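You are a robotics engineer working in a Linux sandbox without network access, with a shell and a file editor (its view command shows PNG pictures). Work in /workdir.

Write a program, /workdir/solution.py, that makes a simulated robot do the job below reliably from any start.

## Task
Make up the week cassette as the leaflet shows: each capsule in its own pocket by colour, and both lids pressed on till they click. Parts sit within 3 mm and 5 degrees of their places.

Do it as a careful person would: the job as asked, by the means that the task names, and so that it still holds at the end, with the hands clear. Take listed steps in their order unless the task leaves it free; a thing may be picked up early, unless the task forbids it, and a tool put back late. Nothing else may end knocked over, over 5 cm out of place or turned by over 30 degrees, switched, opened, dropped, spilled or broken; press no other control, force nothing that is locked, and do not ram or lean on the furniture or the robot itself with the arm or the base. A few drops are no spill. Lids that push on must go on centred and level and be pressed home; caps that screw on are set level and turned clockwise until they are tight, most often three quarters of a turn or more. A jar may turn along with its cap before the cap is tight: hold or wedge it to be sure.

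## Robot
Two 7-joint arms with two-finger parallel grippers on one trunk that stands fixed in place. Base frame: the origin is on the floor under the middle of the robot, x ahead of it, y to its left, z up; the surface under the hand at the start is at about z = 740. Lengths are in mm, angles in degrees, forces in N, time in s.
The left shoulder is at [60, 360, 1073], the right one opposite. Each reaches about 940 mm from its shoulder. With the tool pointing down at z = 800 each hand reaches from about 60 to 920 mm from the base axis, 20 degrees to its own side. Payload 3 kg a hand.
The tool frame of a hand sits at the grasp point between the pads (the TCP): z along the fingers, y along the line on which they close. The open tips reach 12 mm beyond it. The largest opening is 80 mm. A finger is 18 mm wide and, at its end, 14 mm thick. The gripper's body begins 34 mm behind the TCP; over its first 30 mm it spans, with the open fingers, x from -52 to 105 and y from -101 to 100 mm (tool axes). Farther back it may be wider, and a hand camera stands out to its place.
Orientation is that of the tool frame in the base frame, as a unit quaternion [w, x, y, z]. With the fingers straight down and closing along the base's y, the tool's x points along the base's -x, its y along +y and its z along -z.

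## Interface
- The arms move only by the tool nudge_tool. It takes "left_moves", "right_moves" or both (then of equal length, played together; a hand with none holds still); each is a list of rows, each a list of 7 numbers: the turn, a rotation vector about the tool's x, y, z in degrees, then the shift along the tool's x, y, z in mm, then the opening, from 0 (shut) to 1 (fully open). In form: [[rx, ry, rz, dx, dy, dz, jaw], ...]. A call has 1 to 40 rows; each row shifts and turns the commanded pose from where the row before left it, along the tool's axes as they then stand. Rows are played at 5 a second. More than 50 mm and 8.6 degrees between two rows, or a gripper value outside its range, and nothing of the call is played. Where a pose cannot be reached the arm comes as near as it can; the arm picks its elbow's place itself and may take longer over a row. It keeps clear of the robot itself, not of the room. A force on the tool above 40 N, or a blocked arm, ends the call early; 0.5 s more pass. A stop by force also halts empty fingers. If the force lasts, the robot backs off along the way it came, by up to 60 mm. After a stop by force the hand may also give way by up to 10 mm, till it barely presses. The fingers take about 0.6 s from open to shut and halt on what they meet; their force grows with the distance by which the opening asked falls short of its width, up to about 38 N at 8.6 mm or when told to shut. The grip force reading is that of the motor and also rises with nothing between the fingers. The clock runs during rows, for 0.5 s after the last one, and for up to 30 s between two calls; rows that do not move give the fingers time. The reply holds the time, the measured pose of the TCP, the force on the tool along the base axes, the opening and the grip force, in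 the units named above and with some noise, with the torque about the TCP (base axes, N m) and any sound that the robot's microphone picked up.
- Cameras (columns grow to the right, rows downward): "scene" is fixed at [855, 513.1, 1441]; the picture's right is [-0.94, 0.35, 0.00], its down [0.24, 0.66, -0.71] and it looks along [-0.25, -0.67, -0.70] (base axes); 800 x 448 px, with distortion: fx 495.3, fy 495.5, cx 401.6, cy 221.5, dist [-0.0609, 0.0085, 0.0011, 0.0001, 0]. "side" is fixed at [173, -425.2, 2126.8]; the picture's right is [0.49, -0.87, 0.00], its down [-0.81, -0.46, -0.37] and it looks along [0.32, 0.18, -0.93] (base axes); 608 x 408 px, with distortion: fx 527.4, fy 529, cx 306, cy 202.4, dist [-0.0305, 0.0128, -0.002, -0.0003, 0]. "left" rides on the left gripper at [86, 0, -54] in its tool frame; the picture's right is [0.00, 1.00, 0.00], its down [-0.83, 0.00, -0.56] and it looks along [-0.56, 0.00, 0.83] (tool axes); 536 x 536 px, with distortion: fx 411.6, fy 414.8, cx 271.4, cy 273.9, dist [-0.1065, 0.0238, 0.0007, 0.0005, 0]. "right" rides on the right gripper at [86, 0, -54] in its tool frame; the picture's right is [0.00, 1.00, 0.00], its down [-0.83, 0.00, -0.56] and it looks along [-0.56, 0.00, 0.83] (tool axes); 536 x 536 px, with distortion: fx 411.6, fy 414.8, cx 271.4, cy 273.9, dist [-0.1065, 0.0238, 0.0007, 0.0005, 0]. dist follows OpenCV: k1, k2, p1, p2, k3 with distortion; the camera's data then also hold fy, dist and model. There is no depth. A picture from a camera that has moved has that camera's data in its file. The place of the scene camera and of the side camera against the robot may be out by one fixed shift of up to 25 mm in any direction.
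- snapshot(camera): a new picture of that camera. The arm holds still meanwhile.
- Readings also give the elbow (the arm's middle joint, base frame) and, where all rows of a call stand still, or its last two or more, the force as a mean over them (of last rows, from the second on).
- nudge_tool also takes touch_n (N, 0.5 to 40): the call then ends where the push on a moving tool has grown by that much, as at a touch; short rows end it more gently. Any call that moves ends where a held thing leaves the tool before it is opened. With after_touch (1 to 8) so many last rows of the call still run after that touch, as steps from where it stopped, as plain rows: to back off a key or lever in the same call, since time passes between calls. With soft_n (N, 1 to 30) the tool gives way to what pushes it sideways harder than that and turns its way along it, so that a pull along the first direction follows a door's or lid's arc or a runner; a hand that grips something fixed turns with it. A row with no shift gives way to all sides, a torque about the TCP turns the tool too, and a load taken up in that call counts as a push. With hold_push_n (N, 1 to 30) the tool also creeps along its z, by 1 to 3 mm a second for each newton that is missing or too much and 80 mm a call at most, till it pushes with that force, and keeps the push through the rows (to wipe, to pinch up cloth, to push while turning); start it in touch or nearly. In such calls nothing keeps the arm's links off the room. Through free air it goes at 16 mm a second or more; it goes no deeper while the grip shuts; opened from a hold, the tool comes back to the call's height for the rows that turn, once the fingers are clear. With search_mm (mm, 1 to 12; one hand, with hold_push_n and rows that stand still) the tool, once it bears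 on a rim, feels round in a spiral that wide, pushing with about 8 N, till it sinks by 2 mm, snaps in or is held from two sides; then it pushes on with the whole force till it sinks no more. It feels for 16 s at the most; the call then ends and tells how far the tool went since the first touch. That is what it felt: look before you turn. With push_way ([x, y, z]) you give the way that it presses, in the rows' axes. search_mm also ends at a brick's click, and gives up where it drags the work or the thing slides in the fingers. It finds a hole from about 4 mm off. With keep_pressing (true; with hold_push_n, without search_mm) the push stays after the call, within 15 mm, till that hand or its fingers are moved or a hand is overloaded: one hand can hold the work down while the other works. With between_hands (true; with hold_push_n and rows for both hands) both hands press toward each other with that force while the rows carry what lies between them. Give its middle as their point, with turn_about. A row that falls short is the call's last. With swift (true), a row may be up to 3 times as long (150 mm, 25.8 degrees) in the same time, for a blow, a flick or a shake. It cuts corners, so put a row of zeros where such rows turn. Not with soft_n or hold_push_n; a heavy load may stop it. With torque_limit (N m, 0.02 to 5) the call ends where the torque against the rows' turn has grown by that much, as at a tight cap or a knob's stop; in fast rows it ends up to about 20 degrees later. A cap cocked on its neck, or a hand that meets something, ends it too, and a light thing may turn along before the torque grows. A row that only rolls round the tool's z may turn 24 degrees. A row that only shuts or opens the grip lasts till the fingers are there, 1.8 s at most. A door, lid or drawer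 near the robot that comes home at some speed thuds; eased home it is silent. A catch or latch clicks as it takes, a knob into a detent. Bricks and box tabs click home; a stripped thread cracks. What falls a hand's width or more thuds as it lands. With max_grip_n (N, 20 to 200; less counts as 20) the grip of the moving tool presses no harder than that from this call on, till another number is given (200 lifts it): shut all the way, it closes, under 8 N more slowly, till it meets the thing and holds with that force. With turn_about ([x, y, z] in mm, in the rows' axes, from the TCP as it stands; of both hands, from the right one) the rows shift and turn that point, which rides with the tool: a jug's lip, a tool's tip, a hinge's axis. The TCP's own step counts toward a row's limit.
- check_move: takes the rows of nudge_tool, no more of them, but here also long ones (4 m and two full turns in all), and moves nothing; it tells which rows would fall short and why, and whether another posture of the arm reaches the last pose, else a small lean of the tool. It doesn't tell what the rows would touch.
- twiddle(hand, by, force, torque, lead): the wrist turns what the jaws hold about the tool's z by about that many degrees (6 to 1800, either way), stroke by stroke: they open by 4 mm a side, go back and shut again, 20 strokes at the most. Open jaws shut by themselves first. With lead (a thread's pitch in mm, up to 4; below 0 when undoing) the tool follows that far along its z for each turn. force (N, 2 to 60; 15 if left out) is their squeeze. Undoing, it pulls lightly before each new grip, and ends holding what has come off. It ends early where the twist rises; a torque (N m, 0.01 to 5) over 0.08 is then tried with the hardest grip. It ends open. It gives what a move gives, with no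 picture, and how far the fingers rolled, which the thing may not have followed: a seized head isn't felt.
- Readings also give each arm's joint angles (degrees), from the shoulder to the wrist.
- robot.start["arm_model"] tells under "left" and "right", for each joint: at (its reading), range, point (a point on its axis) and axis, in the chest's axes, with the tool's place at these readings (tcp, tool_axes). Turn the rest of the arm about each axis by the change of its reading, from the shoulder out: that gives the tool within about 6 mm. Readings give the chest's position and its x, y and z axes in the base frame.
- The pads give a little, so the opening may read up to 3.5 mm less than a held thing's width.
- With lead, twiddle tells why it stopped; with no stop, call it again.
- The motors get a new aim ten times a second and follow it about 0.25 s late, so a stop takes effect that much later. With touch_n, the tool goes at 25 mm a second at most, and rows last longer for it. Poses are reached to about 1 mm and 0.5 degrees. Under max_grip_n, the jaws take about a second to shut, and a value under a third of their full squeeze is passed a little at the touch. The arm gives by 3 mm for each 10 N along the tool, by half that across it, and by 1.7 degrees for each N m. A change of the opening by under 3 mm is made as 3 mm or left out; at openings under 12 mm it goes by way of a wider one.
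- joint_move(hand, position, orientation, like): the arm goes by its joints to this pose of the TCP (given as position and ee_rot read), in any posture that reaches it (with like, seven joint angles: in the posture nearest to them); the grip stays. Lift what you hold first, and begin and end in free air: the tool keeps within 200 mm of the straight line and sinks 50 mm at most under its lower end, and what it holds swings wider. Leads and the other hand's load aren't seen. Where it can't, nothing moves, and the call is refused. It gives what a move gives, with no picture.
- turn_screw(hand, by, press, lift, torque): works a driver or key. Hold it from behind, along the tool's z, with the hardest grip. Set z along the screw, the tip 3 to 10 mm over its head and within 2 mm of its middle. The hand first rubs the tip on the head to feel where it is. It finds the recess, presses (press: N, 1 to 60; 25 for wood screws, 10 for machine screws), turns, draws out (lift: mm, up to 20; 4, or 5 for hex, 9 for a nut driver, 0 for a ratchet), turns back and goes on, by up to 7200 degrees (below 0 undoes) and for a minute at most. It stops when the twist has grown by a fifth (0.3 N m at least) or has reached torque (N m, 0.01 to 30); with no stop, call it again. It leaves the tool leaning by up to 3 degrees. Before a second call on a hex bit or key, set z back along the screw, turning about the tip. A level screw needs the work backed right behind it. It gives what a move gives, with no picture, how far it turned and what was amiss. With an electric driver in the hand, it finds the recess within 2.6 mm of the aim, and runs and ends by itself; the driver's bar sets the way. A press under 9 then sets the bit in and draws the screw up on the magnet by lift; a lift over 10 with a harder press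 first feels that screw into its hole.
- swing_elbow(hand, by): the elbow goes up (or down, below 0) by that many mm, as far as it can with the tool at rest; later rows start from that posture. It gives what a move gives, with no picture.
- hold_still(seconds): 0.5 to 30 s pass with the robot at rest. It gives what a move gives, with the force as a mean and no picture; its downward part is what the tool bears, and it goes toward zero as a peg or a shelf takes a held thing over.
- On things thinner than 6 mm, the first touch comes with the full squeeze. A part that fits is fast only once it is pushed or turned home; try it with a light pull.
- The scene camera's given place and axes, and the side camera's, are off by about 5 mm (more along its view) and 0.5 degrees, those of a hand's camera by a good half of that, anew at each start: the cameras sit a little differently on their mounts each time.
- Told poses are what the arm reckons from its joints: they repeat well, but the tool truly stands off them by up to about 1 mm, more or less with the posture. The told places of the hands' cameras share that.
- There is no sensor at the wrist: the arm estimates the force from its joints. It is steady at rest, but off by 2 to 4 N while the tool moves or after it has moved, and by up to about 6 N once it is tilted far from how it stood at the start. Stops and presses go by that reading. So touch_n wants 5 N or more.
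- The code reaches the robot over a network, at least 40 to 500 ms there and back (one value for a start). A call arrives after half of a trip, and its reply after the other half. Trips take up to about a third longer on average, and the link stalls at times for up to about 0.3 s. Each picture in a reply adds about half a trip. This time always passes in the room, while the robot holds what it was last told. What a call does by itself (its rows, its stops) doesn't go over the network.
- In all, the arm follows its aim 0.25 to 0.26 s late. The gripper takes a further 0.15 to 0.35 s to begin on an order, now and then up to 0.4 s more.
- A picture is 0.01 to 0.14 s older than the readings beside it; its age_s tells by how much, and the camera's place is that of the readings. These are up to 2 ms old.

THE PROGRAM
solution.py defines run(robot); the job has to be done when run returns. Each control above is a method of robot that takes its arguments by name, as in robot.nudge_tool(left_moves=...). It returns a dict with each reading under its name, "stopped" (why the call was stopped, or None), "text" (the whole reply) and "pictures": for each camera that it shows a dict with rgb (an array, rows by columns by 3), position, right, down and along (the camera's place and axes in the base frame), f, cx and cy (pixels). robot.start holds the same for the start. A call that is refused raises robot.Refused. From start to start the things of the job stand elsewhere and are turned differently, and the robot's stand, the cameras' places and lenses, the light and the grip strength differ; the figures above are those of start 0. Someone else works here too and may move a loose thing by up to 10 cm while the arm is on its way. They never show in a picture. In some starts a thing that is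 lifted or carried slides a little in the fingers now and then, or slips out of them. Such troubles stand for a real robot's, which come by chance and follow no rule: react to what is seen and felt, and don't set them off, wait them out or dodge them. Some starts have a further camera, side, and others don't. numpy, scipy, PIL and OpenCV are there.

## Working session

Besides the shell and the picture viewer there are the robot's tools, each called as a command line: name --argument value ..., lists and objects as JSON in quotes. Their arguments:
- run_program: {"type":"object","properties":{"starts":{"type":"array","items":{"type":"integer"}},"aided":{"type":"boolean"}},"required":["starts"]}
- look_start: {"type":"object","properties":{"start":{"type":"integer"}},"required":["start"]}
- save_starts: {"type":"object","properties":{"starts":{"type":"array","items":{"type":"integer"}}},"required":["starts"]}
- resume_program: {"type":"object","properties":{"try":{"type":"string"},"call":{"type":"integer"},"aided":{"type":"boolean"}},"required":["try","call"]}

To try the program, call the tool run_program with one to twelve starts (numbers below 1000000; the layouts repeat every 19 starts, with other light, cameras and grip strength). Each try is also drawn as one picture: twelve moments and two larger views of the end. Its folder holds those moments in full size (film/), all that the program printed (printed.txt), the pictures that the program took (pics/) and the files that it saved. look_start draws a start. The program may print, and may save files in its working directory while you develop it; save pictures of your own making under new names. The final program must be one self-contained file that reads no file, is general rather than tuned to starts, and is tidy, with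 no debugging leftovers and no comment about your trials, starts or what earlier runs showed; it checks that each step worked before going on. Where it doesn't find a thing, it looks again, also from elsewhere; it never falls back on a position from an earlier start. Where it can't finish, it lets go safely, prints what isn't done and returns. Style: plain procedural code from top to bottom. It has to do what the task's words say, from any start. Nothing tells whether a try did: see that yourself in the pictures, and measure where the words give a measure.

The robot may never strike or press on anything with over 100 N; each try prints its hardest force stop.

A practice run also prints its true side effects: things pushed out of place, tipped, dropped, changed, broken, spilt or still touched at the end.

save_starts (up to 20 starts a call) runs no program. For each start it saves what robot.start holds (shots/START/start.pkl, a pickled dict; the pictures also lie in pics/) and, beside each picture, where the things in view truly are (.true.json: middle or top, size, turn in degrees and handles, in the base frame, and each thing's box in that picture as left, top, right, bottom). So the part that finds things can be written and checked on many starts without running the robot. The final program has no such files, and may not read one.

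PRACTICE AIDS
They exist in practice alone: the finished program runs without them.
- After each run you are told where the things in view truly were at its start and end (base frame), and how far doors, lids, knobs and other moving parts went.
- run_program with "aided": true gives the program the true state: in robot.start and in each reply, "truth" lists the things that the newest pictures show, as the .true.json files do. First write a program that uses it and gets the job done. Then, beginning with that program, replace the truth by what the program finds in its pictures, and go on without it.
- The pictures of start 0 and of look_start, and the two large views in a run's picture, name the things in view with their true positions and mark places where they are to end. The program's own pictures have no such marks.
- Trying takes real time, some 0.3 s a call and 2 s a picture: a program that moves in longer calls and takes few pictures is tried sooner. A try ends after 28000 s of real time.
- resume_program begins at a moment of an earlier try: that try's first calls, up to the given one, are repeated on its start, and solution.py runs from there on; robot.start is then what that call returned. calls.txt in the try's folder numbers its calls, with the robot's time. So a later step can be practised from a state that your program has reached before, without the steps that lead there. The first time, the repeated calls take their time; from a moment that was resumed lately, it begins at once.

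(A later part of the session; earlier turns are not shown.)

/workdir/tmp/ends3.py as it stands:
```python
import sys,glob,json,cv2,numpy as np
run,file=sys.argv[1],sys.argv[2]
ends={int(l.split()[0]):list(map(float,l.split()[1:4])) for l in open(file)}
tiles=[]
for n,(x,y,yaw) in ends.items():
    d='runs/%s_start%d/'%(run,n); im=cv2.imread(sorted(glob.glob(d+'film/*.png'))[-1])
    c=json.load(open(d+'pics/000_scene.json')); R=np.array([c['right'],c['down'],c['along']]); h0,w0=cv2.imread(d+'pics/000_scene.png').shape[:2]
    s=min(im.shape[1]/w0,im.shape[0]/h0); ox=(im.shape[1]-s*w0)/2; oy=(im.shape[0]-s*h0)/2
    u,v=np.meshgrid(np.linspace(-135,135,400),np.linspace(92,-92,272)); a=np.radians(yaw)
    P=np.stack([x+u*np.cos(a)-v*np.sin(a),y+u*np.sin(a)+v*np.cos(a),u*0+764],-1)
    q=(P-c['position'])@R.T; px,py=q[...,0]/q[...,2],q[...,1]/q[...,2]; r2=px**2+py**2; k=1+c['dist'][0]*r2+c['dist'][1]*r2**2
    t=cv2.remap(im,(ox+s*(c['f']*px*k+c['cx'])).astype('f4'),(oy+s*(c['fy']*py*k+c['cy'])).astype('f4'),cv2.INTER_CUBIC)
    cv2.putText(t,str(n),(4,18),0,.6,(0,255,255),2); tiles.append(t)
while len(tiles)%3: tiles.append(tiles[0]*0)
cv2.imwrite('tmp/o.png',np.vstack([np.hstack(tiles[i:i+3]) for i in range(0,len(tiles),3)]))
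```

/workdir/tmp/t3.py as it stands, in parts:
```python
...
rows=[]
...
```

View /workdir/tmp/o.png

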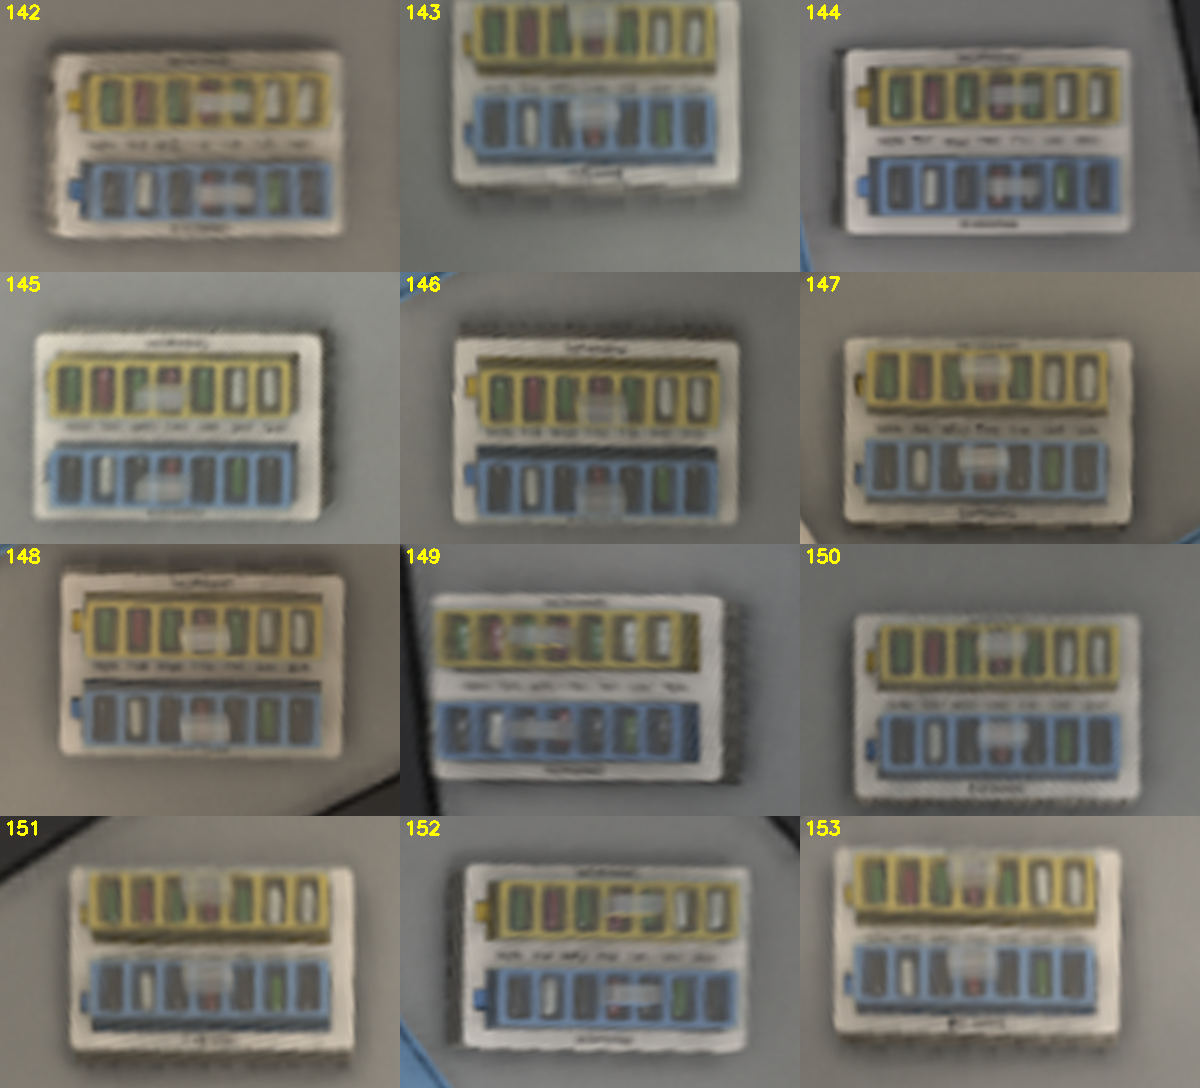

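View /workdir/tmp/o2.png

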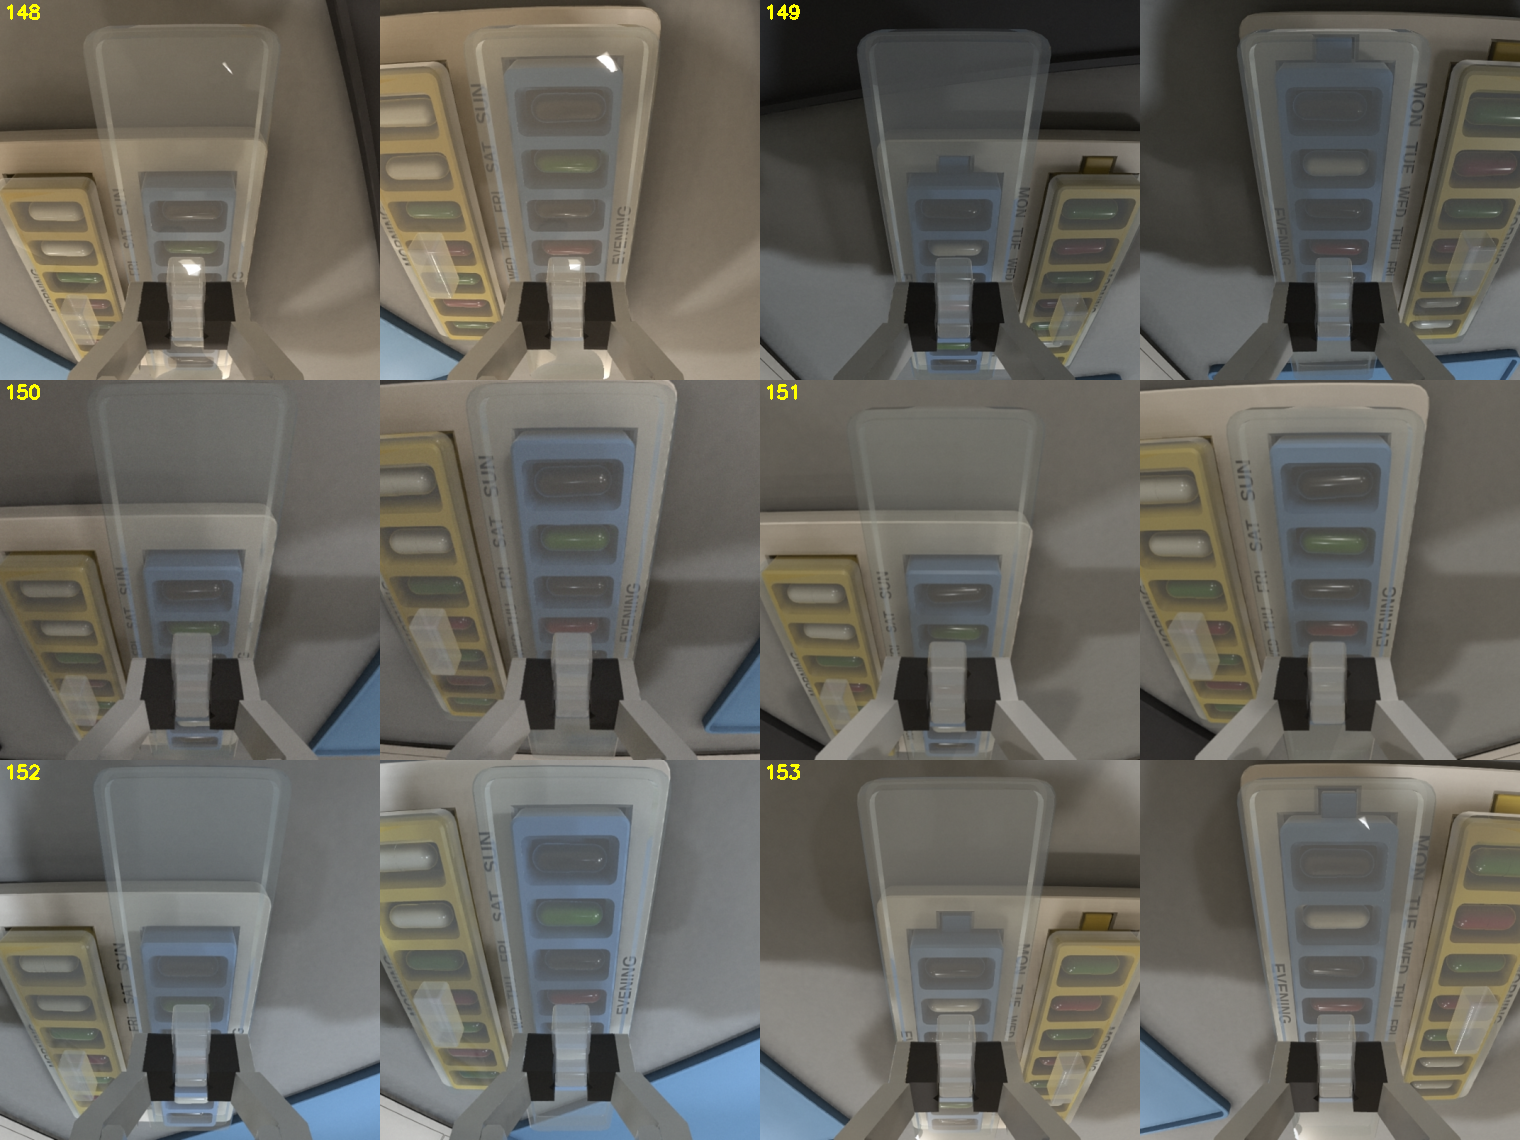

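```bash
cd /workdir; cat > tmp/why.py <<'EOF'
import sys,glob,cv2,numpy as np
run=sys.argv[1]; rows=[]
for a in sys.argv[2:]:
    n,p=map(int,a.split(':')); fs=sorted(glob.glob('runs/%s_start%d/pics/*.png'%(run,n)))
    i=[k for k,f in enumerate(fs) if int(f.split('/')[-1][:3])==p][0]
    row=[]
    for f in fs[i-4:i]+fs[i+4:i+5]:
        t=cv2.resize(cv2.imread(f),(300,300),interpolation=cv2.INTER_AREA); cv2.putText(t,'%d %s'%(n,f.split('/')[-1][:5]),(4,18),0,.6,(0,255,255),2); row.append(t)
    rows.append(np.hstack(row))
cv2.imwrite('tmp/o.png',np.vstack(rows))
EOF
python3 tmp/why.py 060 142:406 145:109 145:170 147:345 147:389; cp tmp/o.png tmp/o1.png; python3 tmp/why.py 060 148:63 148:510 150:235 150:581 150:621; cp tmp/o.png tmp/o2.png
```

```text
(no output)
```

View /workdir/tmp/o1.png

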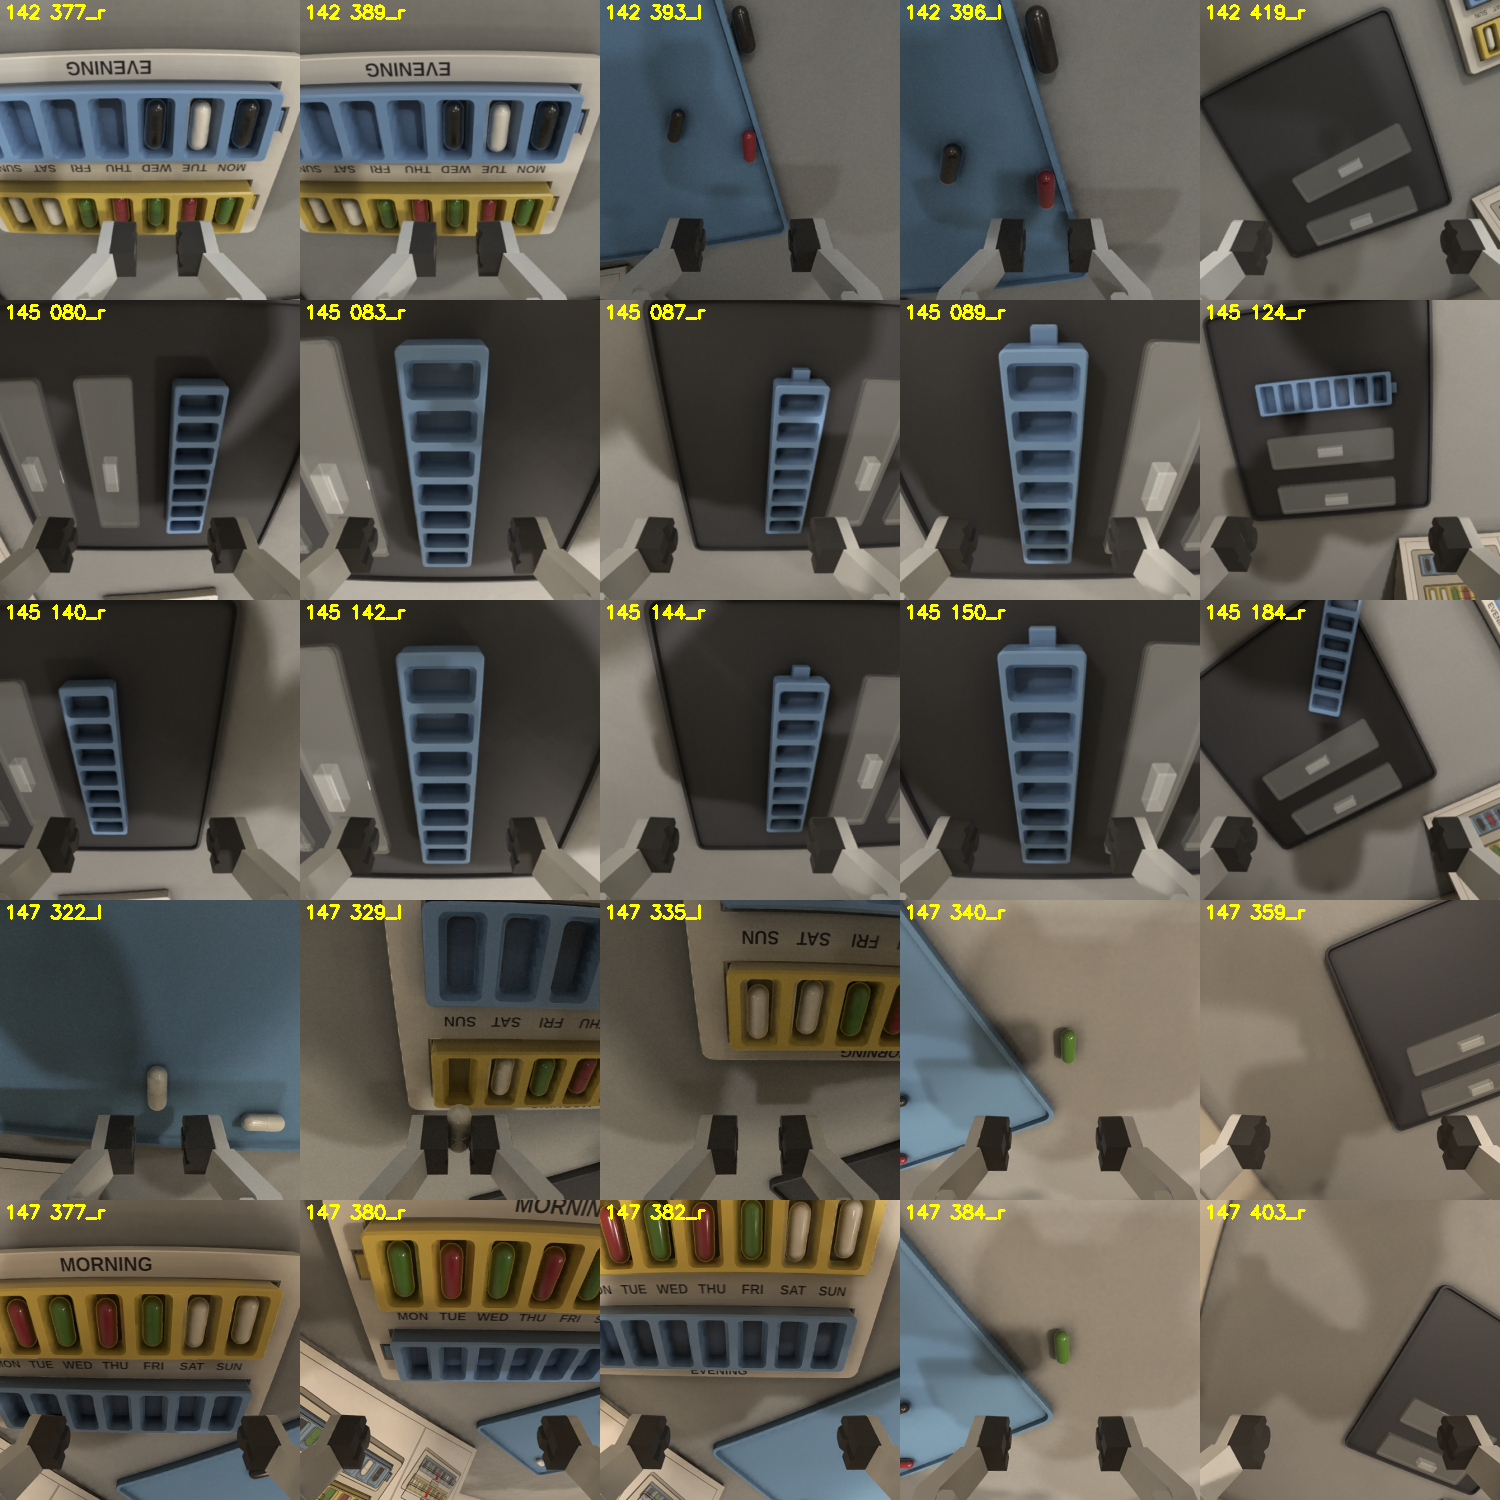

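View /workdir/tmp/o2.png

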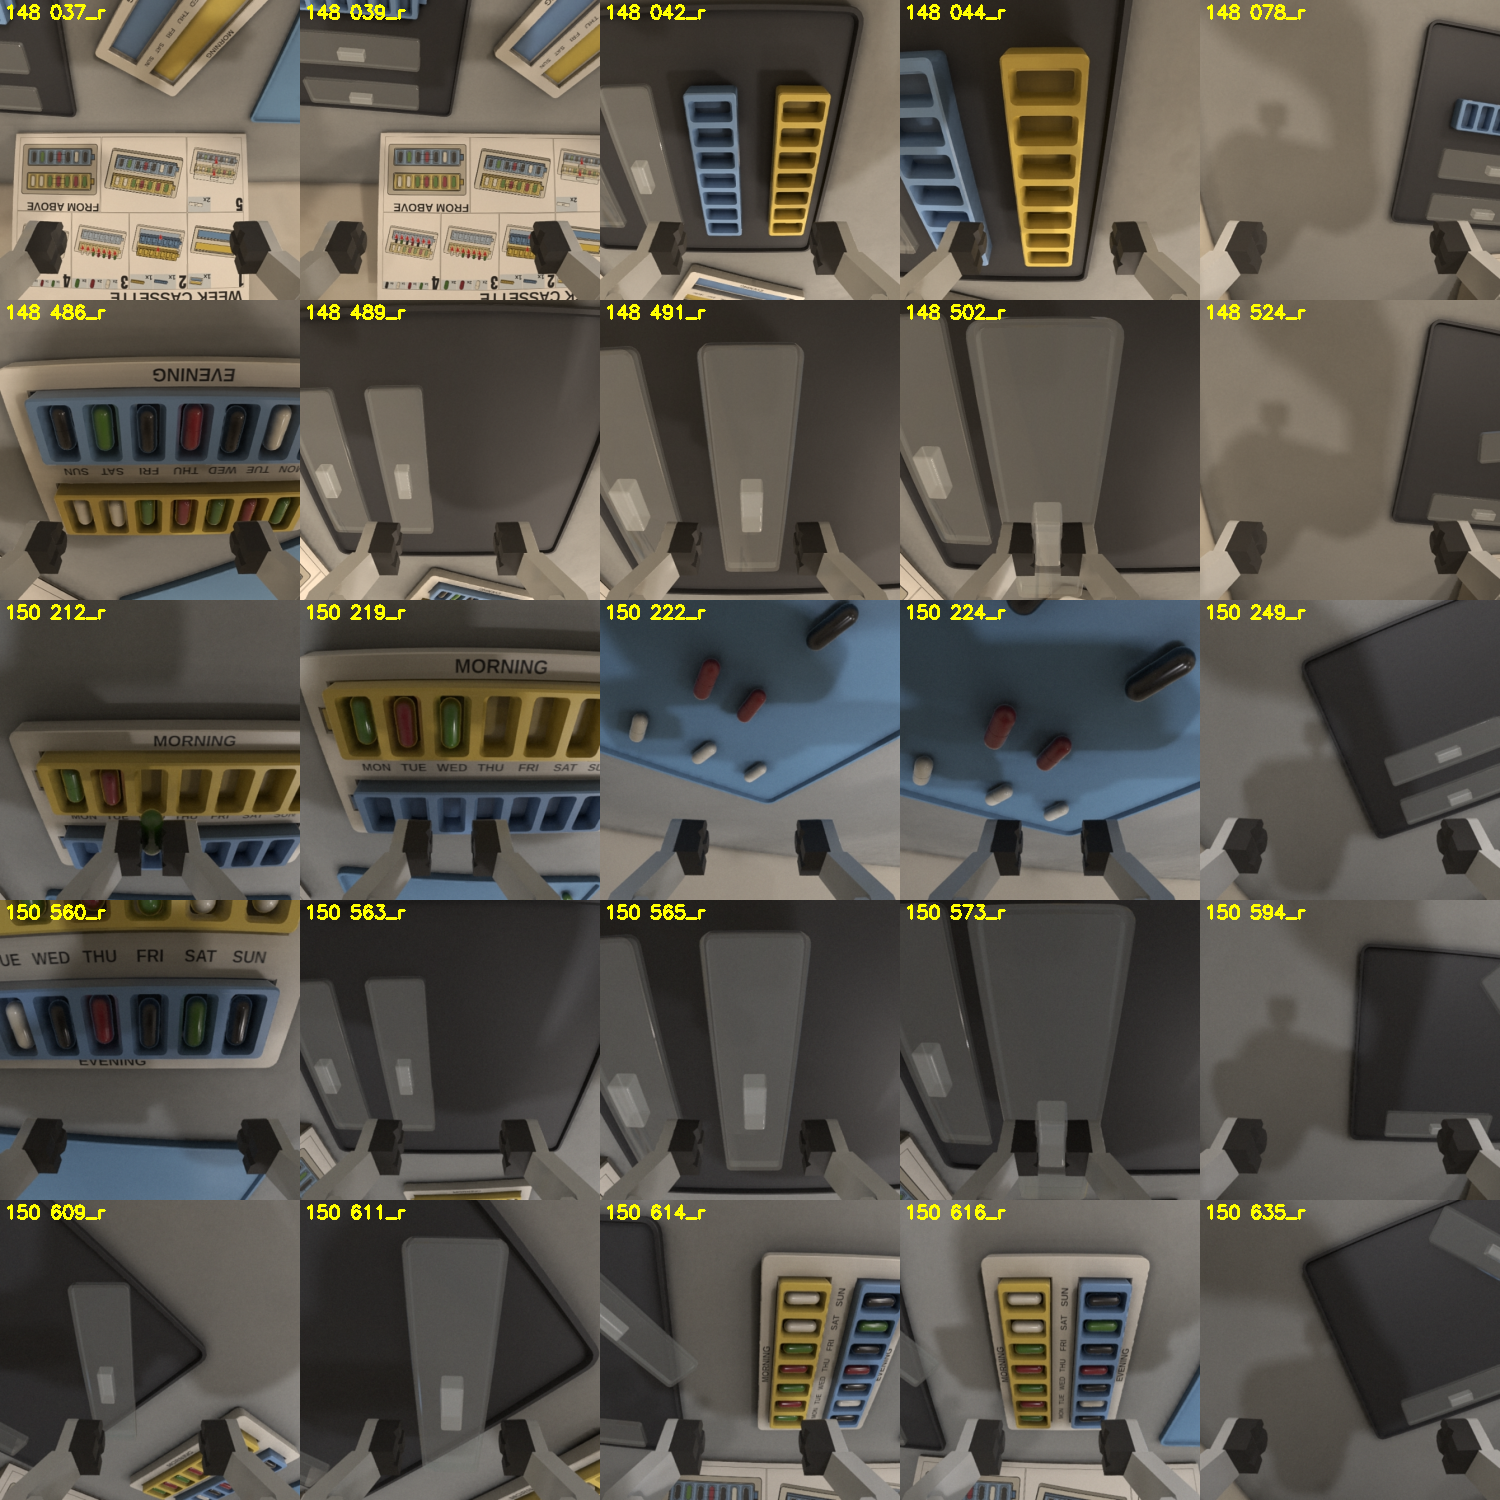

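```bash
cd /workdir
sed -n '395,470p' runs/060_start143/calls.txt | cut -c1-170; cat tmp/dev.py; cat tmp/drv_jolt.py; cat src/z_debug.py
```

```text
395 671.8 s nudge_tool
396 672.2 s snapshot
397 678.0 s nudge_tool
398 678.3 s snapshot
399 679.8 s nudge_tool
400 680.0 s snapshot
401 682.2 s nudge_tool
402 683.3 s nudge_tool
403 684.4 s nudge_tool
404 685.6 s nudge_tool
405 686.7 s nudge_tool
406 687.8 s nudge_tool
407 693.4 s nudge_tool
408 694.9 s nudge_tool
409 696.4 s nudge_tool
410 698.0 s nudge_tool
411 699.5 s nudge_tool
412 701.0 s nudge_tool
413 702.5 s nudge_tool
414 704.0 s nudge_tool
415 705.5 s nudge_tool
416 707.0 s nudge_tool
417 713.0 s nudge_tool
418 714.7 s nudge_tool
419 716.4 s nudge_tool
420 719.9 s nudge_tool
421 720.1 s snapshot
422 722.0 s nudge_tool
423 722.2 s snapshot
424 725.0 s nudge_tool
425 726.1 s nudge_tool
426 728.7 s nudge_tool
427 730.8 s nudge_tool
428 732.3 s nudge_tool
429 732.6 s snapshot
430 739.0 s nudge_tool
431 739.2 s snapshot
432 740.9 s nudge_tool
433 741.1 s snapshot
434 743.3 s nudge_tool
435 744.4 s nudge_tool
436 745.5 s nudge_tool
437 749.9 s nudge_tool
438 753.8 s nudge_tool
439 754.9 s nudge_tool
440 756.0 s nudge_tool
441 757.2 s nudge_tool
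442 758.3 s nudge_tool
443 759.5 s nudge_tool
444 763.9 s nudge_tool
445 767.8 s nudge_tool
446 768.9 s nudge_tool
447 770.1 s nudge_tool
448 771.2 s nudge_tool
449 772.3 s nudge_tool
450 773.4 s nudge_tool
451 778.1 s nudge_tool
452 782.0 s nudge_tool
453 783.1 s nudge_tool
454 784.3 s nudge_tool
455 785.4 s nudge_tool
456 786.5 s nudge_tool
457 791.0 s nudge_tool
458 792.5 s nudge_tool
459 794.0 s nudge_tool
460 795.6 s nudge_tool
461 797.1 s nudge_tool
462 798.6 s nudge_tool
463 800.1 s nudge_tool
464 801.6 s nudge_tool
465 803.1 s nudge_tool
466 808.6 s nudge_tool
467 810.2 s nudge_tool
468 811.9 s nudge_tool
469 813.0 s nudge_tool
470 814.5 s nudge_tool
# usage: dev.py RUN VIEW driver.py  -> solution.py that resumes with the state of that view; prints the call number
import sys,base64,subprocess
exec(open('/workdir/tmp/lib.py').read())
run,n,drv=sys.argv[1],int(sys.argv[2]),sys.argv[3]
e=loadviews(run)[n]; st=dict(e['state'])
calls=[l.split()[0] for l in open(f'/workdir/runs/{run}/calls.txt') if 'snapshot' in l]
def lit(o):
    if isinstance(o,np.ndarray): return 'np.array(%r)'%o.tolist()
    if isinstance(o,dict): return '{'+','.join(f'{k!r}:{lit(v)}' for k,v in o.items())+'}'
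    if isinstance(o,(list,tuple)): return ('[%s]' if isinstance(o,list) else '(%s,)')%','.join(map(lit,o))
    return repr(o) if not isinstance(o,np.generic) else repr(o.item())
subprocess.run(['python3','/workdir/tmp/build.py','debug'])
open('/workdir/solution.py','a').write(f'''

def run(robot):
    work = dict(robot=robot, reading=robot.start, busy={e['hand']!r}, opening={{h: robot.start[h + '_width'] for h in SIDES}}, capsules=[], misses=[], doubts=[], closed=set(), heard='',
                shoulder={{h: np.array([60., 360. * SIDES[h], 1073.]) for h in SIDES}},
                plan={{'morning': 'green red green red green white white'.split(), 'evening': 'black white black red black green black'.split()}})
    work.update({lit(st)})
    HOOK(work)
    drive(work, {e['hand']!r})

'''+open(drv).read())
print('resume',run,'call',calls[n-1],'hand',e['hand'])
def CAPS(work):
    T = work['reading'].get('truth') or []; c = [t for t in T if 'cassette' in t['name'] and 'leaflet' not in t['name']]
    if not c: return {}
    F = pose(c[0]['centre'], c[0]['yaw']); out = {}
    for t in T:
        p = carry(inverse(F), t['centre'])
        if 'capsule' in t['name'] and abs(p[1]) < 40: out[('M' if p[1] > 0 else 'E') + str(int(round(p[0] / 22)) + 3)] = int(t['yaw'])
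    return out
def DIFF(a, b): return [int(abs(wrap(b[k] - a[k], 180))) for k in a if k in b and abs(wrap(b[k] - a[k], 180)) > 1]
def drive(work, hand):
    name = 'evening' if work['closed'] else 'morning'; work['opening'][hand] = 0; z0 = None
    held = pose((5.4, 0, -15.0))
    target = inverse(work["cassette"]) @ easiest(work, hand, work["cassette"] @ raised(seat_of(name), LID_SEAT))
    view = look(work, hand); track_cassette(work, [hiding(view, carry(view["hand"] @ held, grid((-18, 18), (-7, 7), (0, HANDLE_HEIGHT))))])
    seat = work["cassette"] @ target @ inverse(held)
    move(work, hand, raised(seat, 24), raised(seat, 12))
    rng = np.random.default_rng(1)
    for i in range(150):
        style = 'ABC'[i % 3]
        off = (rng.uniform(-1, 2), rng.uniform(-.8, .8), 0) if i else (0.6, 0, 0); s = seat @ pose(off, rng.uniform(-.3, .3), rng.uniform(-.5, .5, 2))
        above = raised(s, 8 if style == 'A' or z0 is None else z0 + 3.2); move(work, hand, above); settle(work, hand, above, 0.45)
        if not holds(work, hand, 12) or has_clicked(work): LOG('END', work['heard']); return
        c0 = CAPS(work); trace = []
        if style == 'A':
            creep(work, hand, (s[2, 3] - 5 - hand_pose(work, hand)[2, 3]) * UP, 0.6, touch_n=7)
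        else:
            for _ in range(3):
                if creep(work, hand, -7.9 * UP, 0.2, touch_n=7 if style == 'B' else 5): break
        z = hand_pose(work, hand)[2, 3] - s[2, 3]; f = work['reading'][hand + '_force']; c1 = CAPS(work)
        if style == 'A': z0 = z if z0 is None else min(z0, z)
        creep(work, hand, 7.5 * UP); c2 = CAPS(work)
        LOG('X', style, np.round(off[:2], 1), round(z, 1), f, 'down', DIFF(c0, c1), 'up', DIFF(c1, c2), len(c1))
import pickle  #DBG
np.set_printoptions(suppress=True, precision=2, linewidth=170)  #DBG
DBS = {'n': 0, 'truth': []}  #DBG
def LOG(*a, end='\n'): print(*a, end=end, file=open('log.txt', 'a'))  #DBG
def PS(T): return 'None' if T is None else '(%.1f %.1f %.1f y%.1f l%.1f,%.1f)' % (*T[:3, 3], yaw_of(T), *lean_of(T))  #DBG
def HOOK(work):  #DBG
    robot = work['robot']; snap = robot.snapshot  #DBG
    def snapshot(**k):  #DBG
        r = snap(**k); DBS['truth'] = r.get('truth') or []; return r  #DBG
    import types; work['robot'] = types.SimpleNamespace(snapshot=snapshot, nudge_tool=robot.nudge_tool, Refused=robot.Refused, start=robot.start, joint_move=robot.joint_move)  #DBG
def TRUE(work, name, T):  #DBG
    c = [t for t in DBS['truth'] if name in t['name']]  #DBG
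    if not c: return ''  #DBG
    t = min(c, key=lambda t: np.linalg.norm(np.array(t['centre'][:2]) - T[:2, 3]))  #DBG
    return 'T[%d %d %d y%d t%d]' % (*t['centre'], t['yaw'], t['tilt'])  #DBG
def KEEP(work, hand, picture, view):  #DBG
    DBS['n'] += 1; LOG('   #%d' % DBS['n'], end=' '); DBS['j'] = work['reading'][hand + '_joint angles']  #DBG
    state = {k: work[k] for k in ('cassette', 'mat', 'strips', 'lids', 'seated', 'sheet', 'mount', 'told', 'filled', 'capsules', 'closed', 'opening', 'misses', 'doubts', 'plan', 'gain')}  #DBG
    with open('views.pkl', 'ab') as f: pickle.dump(dict(n=DBS['n'], joints=DBS['j'], hand=hand, H=view['hand'], width=grip_width(work, hand), truth=DBS['truth'], state=state, pic={k: v for k, v in picture.items() if k != 'rgb'}, png=cv2.imencode('.png', np.asarray(picture['rgb']))[1]), f)  #DBG
def REL(work, pocket):  #DBG
    c = [t for t in DBS['truth'] if 'capsule' in t['name'] and np.linalg.norm(np.array(t['centre'][:2]) - pocket[:2, 3]) < 11]; k = [t for t in DBS['truth'] if 'cassette' in t['name']]  #DBG
    if not c or not k: return 'R[]'  #DBG
    p = carry(inverse(pocket), c[0]['centre']); return 'R[%.1f %.1f z%d yaw %d]' % (p[0], p[1], c[0]['centre'][2], wrap(c[0]['yaw'] - k[0]['yaw'] - 90, 180))  #DBG
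def FINAL(work):  #DBG
    for name in ROWS:  #DBG
        seat = work["cassette"] @ seat_of(name); work["opening"]["right"] = 80  #DBG
        travel(work, "right", easiest(work, "right", seat @ pose((0, 0, 76), 90))); v = look(work, "right")  #DBG
        f, share, _ = fit_outline([v], lid_outline, raised(seat, LID_SEAT), (2, 2, 3, 1, 3, 2), (3, 2, 1)); LOG('final lid', name, PS(inverse(seat) @ f), round(share, 2))  #DBG
SLIPS = dict(strip=0, lid=0, capsule=0)  #DBG
def SLIP(work, hand, rows):  #DBG
    w = grip_width(work, hand); kind = 'strip' if 35 < w < 40 else 'lid' if 10.5 < w < 13 else 'capsule' if 7 < w < 10 else None  #DBG
    length = sum(np.linalg.norm(r[3:6]) for r in rows)  #DBG
    rng = DBS.setdefault('rng', np.random.default_rng(int(abs(work['robot'].start['left_position'][0]) * 10)))  #DBG
    if work['opening'][hand] or not kind or length < 35 or rng.random() >= SLIPS[kind] or DBS.get(kind, 0) >= SLIPS.get('most', 2): return False  #DBG
    DBS[kind] = DBS.get(kind, 0) + 1; k = min(int(rng.integers(max(1, len(rows) - 3), len(rows) + 2) if rng.random() < .5 else rng.integers(1, len(rows) + 1)), 36)  #DBG
    rows = (rows + [[0] * 7] * 4)[:k + 3]; rows = [r[:6] + [(w + 6) / 80 if i >= k - 2 else 0] for i, r in enumerate(rows)]  #DBG
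    work['robot'].nudge_tool(**{hand + '_moves': rows}); work['reading'] = work['robot'].nudge_tool(**{hand + '_moves': [[0] * 7] * 3})  #DBG
    LOG('FAKE SLIP', kind, PS(hand_pose(work, hand)), grip_width(work, hand)); return True  #DBG
def JOLT(work):  #DBG
    T = work['reading'].get('truth') or []; c = [t for t in T if 'cassette' in t['name']]  #DBG
    if not c: return ''  #DBG
    F = pose(c[0]['centre'], c[0]['yaw']); out = {}  #DBG
    for t in T:  #DBG
        p = carry(inverse(F), t['centre'])  #DBG
        if 'capsule' in t['name'] and abs(p[1]) < 40: out[('M' if p[1] > 0 else 'E') + str(int(round(p[0] / 22)) + 3)] = int(wrap(t['yaw'] - c[0]['yaw'] - 90, 180))  #DBG
    old = DBS.get('caps', {}); DBS['caps'] = out  #DBG
    return ' '.join('JOLT %s:%d>%d' % (k, old[k], v) for k, v in out.items() if k in old and abs(v - old[k]) > 1)  #DBG
```

```bash
cd /workdir; cat src/f_arms.py
```

```text
# ---------------------------------------------------------------- arms

def hand_pose(work, hand):
    w, x, y, z = work["reading"][hand + "_ee_rot"]
    frame = pose(work["reading"][hand + "_position"])
    frame[:3, :3] = Rotation.from_quat([x, y, z, w]).as_matrix()
    return frame @ TOOL_AXES


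def grip_width(work, hand):
    return work["reading"][hand + "_width"]


def outward(work, hand, frame):
    """The level direction from an arm's shoulder to a place."""
    return unit((frame[:3, 3] - work["shoulder"][hand]) * (1, 1, 0))


def easy_yaw(work, hand, frame):
    """The hand's yaw at which its wrist stands in the middle of its range."""
    x, y, _ = outward(work, hand, frame)
    return np.degrees(np.arctan2(y, x)) - 45 * SIDES[hand]


def sheet_gap(work, frame):
    """How far a hand at this pose keeps from the leaflet."""
    if work["sheet"] is None:
        return np.inf
    hull = carry(inverse(work["sheet"]) @ frame, HAND_HULL)
    return np.min(np.maximum(hull[:, 2], np.abs(hull[:, 0]) - SHEET[0] - 4))


def strain(work, hand, frame):
    """How awkward a pose is for an arm: 0 when easy, infinite when out of reach or too near the leaflet."""
    wrist = frame[:3, 3] + 207 * frame[:3, 2] - 88 * outward(work, hand, frame)
    stretch = np.linalg.norm(wrist - work["shoulder"][hand])
    twist = abs(wrap(yaw_of(frame) - easy_yaw(work, hand, frame)))
    room = sheet_gap(work, frame)
    if stretch > 712 or room < 5:
        return np.inf
    return (max(0, stretch - 685) / 8 + twist / 200 + max(0, twist - 140) ** 2 / 30 + max(0, 25 - room) / 6
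            + np.linalg.norm(lean_of(frame)) / 4)


def leanings(work, hand, frame):
    """Ways to tip the fingers outward, which adds reach and takes the hand back from the leaflet."""
    return [angle * np.cross(outward(work, hand, frame), UP)[:2] for angle in (0, 6, 12, 20)]


def play(work, hand, rows, **options):
    """Play rows of turn and shift, with the fingers as they were last told.  Returns why it stopped, or None."""
    rows = [[*map(float, row), work["opening"][hand] / 80] for row in rows]
    if SLIP(work, hand, rows): return work["reading"]["stopped"] or "slip"  #DBG
    for first in range(0, len(rows), 40):
        work["reading"] = work["robot"].nudge_tool(**{hand + "_moves": rows[first:first + 40]}, **options)
        work["heard"] += work["reading"].get("heard") or ""
        if work["reading"].get("heard"): LOG('heard', work["reading"]["heard"])  #DBG
        if work["reading"]["stopped"]:
            LOG('stopped', hand, work["reading"]["stopped"].replace("the force on the tool changed by as much as was asked; the commanded pose now lies on the row's line, as far along as the tool got", "touch")[8:], PS(hand_pose(work, hand)))  #DBG
            break
    return work["reading"]["stopped"]


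def row_between(first, second):
    step = inverse(first @ TOOL_AXES) @ second @ TOOL_AXES
    return [*Rotation.from_matrix(step[:3, :3]).as_rotvec(degrees=True), *step[:3, 3]]


def move(work, hand, *goals, step=35.0):
    """Go through the poses in straight lines, turning the way that the wrist allows and keeping off the leaflet."""
    here = last = hand_pose(work, hand)
    expected = easy_yaw(work, hand, here) + SIDES[hand] * (work["reading"][hand + "_joint angles"][6] + 45)
    yaw = expected + wrap(yaw_of(here) - expected)
    rows = []
    for goal in goals:
        turn, tip = wrap(yaw_of(goal) - yaw), lean_of(goal) - lean_of(here)
        if abs(turn) > 15:
            turn = easy_yaw(work, hand, goal) + wrap(yaw_of(goal) - easy_yaw(work, hand, goal)) - yaw
        shift = goal[:3, 3] - here[:3, 3]
        count = int(max(np.linalg.norm(shift) / step, (abs(turn) + np.linalg.norm(tip)) / 8)) + 1
        for part in np.arange(1, count + 1) / count:
            frame = pose(here[:3, 3] + part * shift, yaw + part * turn, lean_of(here) + part * tip)
            if sheet_gap(work, frame) < 2:
                frame = shifted(frame, (2 - sheet_gap(work, frame)) * work["sheet"][:3, 2])
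            pieces = int(gap(last, frame)[0] / 48) + 1
            rows += [np.divide(row_between(last, frame), pieces)] * pieces
            last = frame
        rows.append([0] * 6)
        here, yaw = goal, yaw + turn
    stopped = play(work, hand, rows)
    if gap(hand_pose(work, hand), goals[-1])[0] > 4: LOG('off goal', hand, PS(goals[-1]), PS(hand_pose(work, hand)), work["reading"][hand + "_joint angles"])  #DBG
    return not stopped


def settle(work, hand, goal, within):
    """Correct the hand's pose till it is within so many mm of the goal.  Tells whether it came near."""
    for _ in range(4):
        distance, angle = gap(hand_pose(work, hand), goal)
        if distance < within and angle < 0.6 * within:
            return True
        if not move(work, hand, goal):
            return False
    distance, angle = gap(hand_pose(work, hand), goal)
    LOG('settle', round(distance, 2), round(angle, 2))  #DBG
    return distance < within + 1.5 and angle < within + 0.5


def raised(frame, height):
    return shifted(frame, height * UP)


def rise(work, hand, z):
    """Go straight up to that height, if the hand is lower."""
    here = hand_pose(work, hand)
    return here[2, 3] > z - 2 or move(work, hand, raised(here, z - here[2, 3]), step=15.0)


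def is_contorted(work, hand):
    return abs(work["reading"][hand + "_joint angles"][2]) > 45


def travel(work, hand, goal):
    """Take an empty hand to a pose by way of a height at which it passes over everything."""
    if work["busy"] not in (hand, None):
        park(work, work["busy"])
    if is_contorted(work, hand):
        park(work, hand)
    work["busy"] = hand
    rise(work, hand, TABLE + 70)
    if goal[2, 3] < TABLE + 70:
        return move(work, hand, raised(goal, TABLE + 70 - goal[2, 3]), goal)
    return move(work, hand, goal)


def park(work, hand):
    """Take an arm out of the way, and there back to its usual posture if it has drifted from that."""
    place = (540, 520 * SIDES[hand], TABLE + 210)
    rise(work, hand, TABLE + 130)
    move(work, hand, pose(place))
    work["busy"] = None
    if is_contorted(work, hand):
        LOG('CONTORTED', work["reading"][hand + "_joint angles"])  #DBG
        robot, like = work["robot"], [angle * SIDES[hand] ** (joint + 1) for joint, angle in enumerate(RESTING_JOINTS)]
        with suppress(robot.Refused):
            work["reading"] = robot.joint_move(hand=hand, position=list(place), orientation=[0, 0, 1, 0], like=like)
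        LOG('now', work["reading"][hand + "_joint angles"], work["reading"]["stopped"])  #DBG


def lower(work, hand, depth, careful, force=8, way=-UP):
    """Go down by depth, the last part of it slowly, and stop at a touch.  Tells whether there was one."""
    down = (hand_pose(work, hand) @ TOOL_AXES)[:3, :3].T @ way
    rows = []
    for length, step in ((depth - careful, 4.0), (min(depth, careful), 1.3)):
        count = int(np.ceil(max(length, 0) / step))
        rows += [[0, 0, 0, *(down * length / max(count, 1))]] * count
    return bool(rows) and bool(play(work, hand, rows, touch_n=force))


def creep(work, hand, shift, step=0.5, **options):
    """Shift the hand slowly along the base axes from where it was last told to be.  Returns why it stopped, or None."""
    count = int(np.linalg.norm(shift) / step) + 1
    row = [0, 0, 0, *((hand_pose(work, hand) @ TOOL_AXES)[:3, :3].T @ shift / count)]
    return play(work, hand, [row] * count, **options)


def touch_down(work, hand, seat):
    """Lower a held part toward where the hand is at the seat pose.  Returns how far above that it stops."""
    creep(work, hand, (seat[2, 3] - 5 - hand_pose(work, hand)[2, 3]) * UP, 0.6, touch_n=7)
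    LOG('lowered', PS(inverse(seat) @ hand_pose(work, hand)), work["reading"][hand + "_force"], JOLT(work))  #DBG
    return hand_pose(work, hand)[2, 3] - seat[2, 3]


def set_fingers(work, hand, opening):
    work["opening"][hand] = opening
    play(work, hand, [[0] * 6] * 3, max_grip_n=GRIP_FORCE)
    return grip_width(work, hand)


def look(work, hand, picture=None):
    """A view from a hand's camera, of a new picture unless one is given."""
    picture = picture or work["robot"].snapshot(camera=hand)["pictures"][hand]
    frame = camera_pose(picture) @ inverse(work["told"][hand])
    view = make_view(picture, frame, work["mount"][hand], work["gain"][hand])
    KEEP(work, hand, picture, view)  #DBG
    return dict(hiding_fingers(view, grip_width(work, hand)), whole=view["free"])
```

```bash
cd /workdir; cat > solution.py <<'EOF'
def run(robot):
    r = robot.start
    print(r["right_position"], r["right_force"], r["right_width"], r.get("heard"))
EOF
```

```text
(no output)
```

resume_program --try "060_start143" --call 436

```text
start 143: the program ran to its end; ended at 746 s after 0 calls; force stops 0; side effects: week lid morning is still touched; picture: runs/061_start143/film.png
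truly, at the start (base frame, mm): week cassette middle [608.0, -145.0, 747.0], turned 179.0 degrees; morning strip middle [574.0, -487.0, 753.0], turned -84.0 degrees; moringa capsule middle [582.0, 179.0, 749.0], turned -1.0 degrees; beetroot capsule middle [702.0, 177.0, 749.0], turned 6.0 degrees; moringa capsule middle [563.0, 146.0, 749.0], turned 148.0 degrees; beetroot capsule middle [699.0, 117.0, 749.0], turned -119.0 degrees; moringa capsule middle [580.0, 35.0, 750.0], turned 111.0 degrees; calcium capsule middle [744.0, 183.0, 749.0], turned -138.0 degrees; calcium capsule middle [771.0, 115.0, 749.0], turned 95.0 degrees; evening strip middle [639.0, -455.0, 753.0], turned -86.0 degrees; black seed capsule middle [661.0, 244.0, 749.0], turned -34.0 degrees; calcium capsule middle [738.0, 270.0, 749.0], turned -67.0 degrees; black seed capsule middle [642.0, 178.0, 749.0], turned -8.0 degrees; beetroot capsule middle [703.0, 227.0, 749.0], turned -8.0 degrees; black seed capsule middle [633.0, 144.0, 749.0], turned 33.0 degrees; moringa capsule middle [460.0, 216.0, 745.0], turned 173.0 degrees
truly, at the end (base frame, mm): week cassette middle [609.0, -145.0, 747.0], turned 180.0 degrees; morning strip middle [613.0, -176.0, 755.0], turned 180.0 degrees; moringa capsule middle [588.0, -175.0, 758.0], turned -90.0 degrees; beetroot capsule middle [609.0, -115.0, 758.0], turned -90.0 degrees; moringa capsule middle [675.0, -177.0, 758.0], turned 89.0 degrees; beetroot capsule middle [608.0, -174.0, 758.0], turned -90.0 degrees; moringa capsule middle [566.0, -115.0, 758.0], turned 90.0 degrees; calcium capsule middle [566.0, -175.0, 758.0], turned -90.0 degrees; calcium capsule middle [542.0, -174.0, 758.0], turned 90.0 degrees; evening strip middle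 [614.0, -115.0, 755.0], turned 180.0 degrees; black seed capsule middle [631.0, -114.0, 758.0], turned -90.0 degrees; calcium capsule middle [653.0, -116.0, 758.0], turned -92.0 degrees; black seed capsule middle [588.0, -115.0, 758.0], turned -90.0 degrees; beetroot capsule middle [653.0, -177.0, 758.0], turned -90.0 degrees; black seed capsule middle [543.0, -113.0, 758.0], turned 89.0 degrees; moringa capsule middle [630.0, -175.0, 758.0], turned 89.0 degrees
[607.4, -114.9, 798.4] [0.0, -1.6, -1.5] 10.8 None
```

resume_program --try "060_start143" --call 406

```text
start 143: the program ran to its end; ended at 688 s after 0 calls; force stops 0; side effects: week lid evening is still touched; picture: runs/062_start143/film.png
truly, at the start (base frame, mm): week cassette middle [608.0, -145.0, 747.0], turned 179.0 degrees; morning strip middle [574.0, -487.0, 753.0], turned -84.0 degrees; moringa capsule middle [582.0, 179.0, 749.0], turned -1.0 degrees; beetroot capsule middle [702.0, 177.0, 749.0], turned 6.0 degrees; moringa capsule middle [563.0, 146.0, 749.0], turned 148.0 degrees; beetroot capsule middle [699.0, 117.0, 749.0], turned -119.0 degrees; moringa capsule middle [580.0, 35.0, 750.0], turned 111.0 degrees; calcium capsule middle [744.0, 183.0, 749.0], turned -138.0 degrees; calcium capsule middle [771.0, 115.0, 749.0], turned 95.0 degrees; evening strip middle [639.0, -455.0, 753.0], turned -86.0 degrees; black seed capsule middle [661.0, 244.0, 749.0], turned -34.0 degrees; calcium capsule middle [738.0, 270.0, 749.0], turned -67.0 degrees; black seed capsule middle [642.0, 178.0, 749.0], turned -8.0 degrees; beetroot capsule middle [703.0, 227.0, 749.0], turned -8.0 degrees; black seed capsule middle [633.0, 144.0, 749.0], turned 33.0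 degrees; moringa capsule middle [460.0, 216.0, 745.0], turned 173.0 degrees
truly, at the end (base frame, mm): week cassette middle [609.0, -145.0, 747.0], turned 180.0 degrees; morning strip middle [613.0, -176.0, 755.0], turned 180.0 degrees; moringa capsule middle [586.0, -176.0, 758.0], turned -91.0 degrees; beetroot capsule middle [609.0, -116.0, 758.0], turned -90.0 degrees; moringa capsule middle [675.0, -177.0, 758.0], turned 89.0 degrees; beetroot capsule middle [608.0, -174.0, 758.0], turned -90.0 degrees; moringa capsule middle [565.0, -115.0, 758.0], turned 90.0 degrees; calcium capsule middle [566.0, -176.0, 758.0], turned -88.0 degrees; calcium capsule middle [542.0, -175.0, 758.0], turned 90.0 degrees; evening strip middle [614.0, -115.0, 755.0], turned 180.0 degrees; black seed capsule middle [630.0, -114.0, 758.0], turned -90.0 degrees; calcium capsule middle [653.0, -117.0, 758.0], turned -92.0 degrees; black seed capsule middle [588.0, -115.0, 758.0], turned -90.0 degrees; beetroot capsule middle [654.0, -177.0, 758.0], turned -90.0 degrees; black seed capsule middle [543.0, -113.0, 758.0], turned 89.0 degrees; moringa capsule middle [631.0, -176.0, 758.0], turned 89.0 degrees
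[603.8, -175.2, 794.6] [0.2, 0.0, -3.1] 11.5 None
```

```bash
cd /workdir; cp tmp/final_v14.py solution.py
```

```text
(no output)
```

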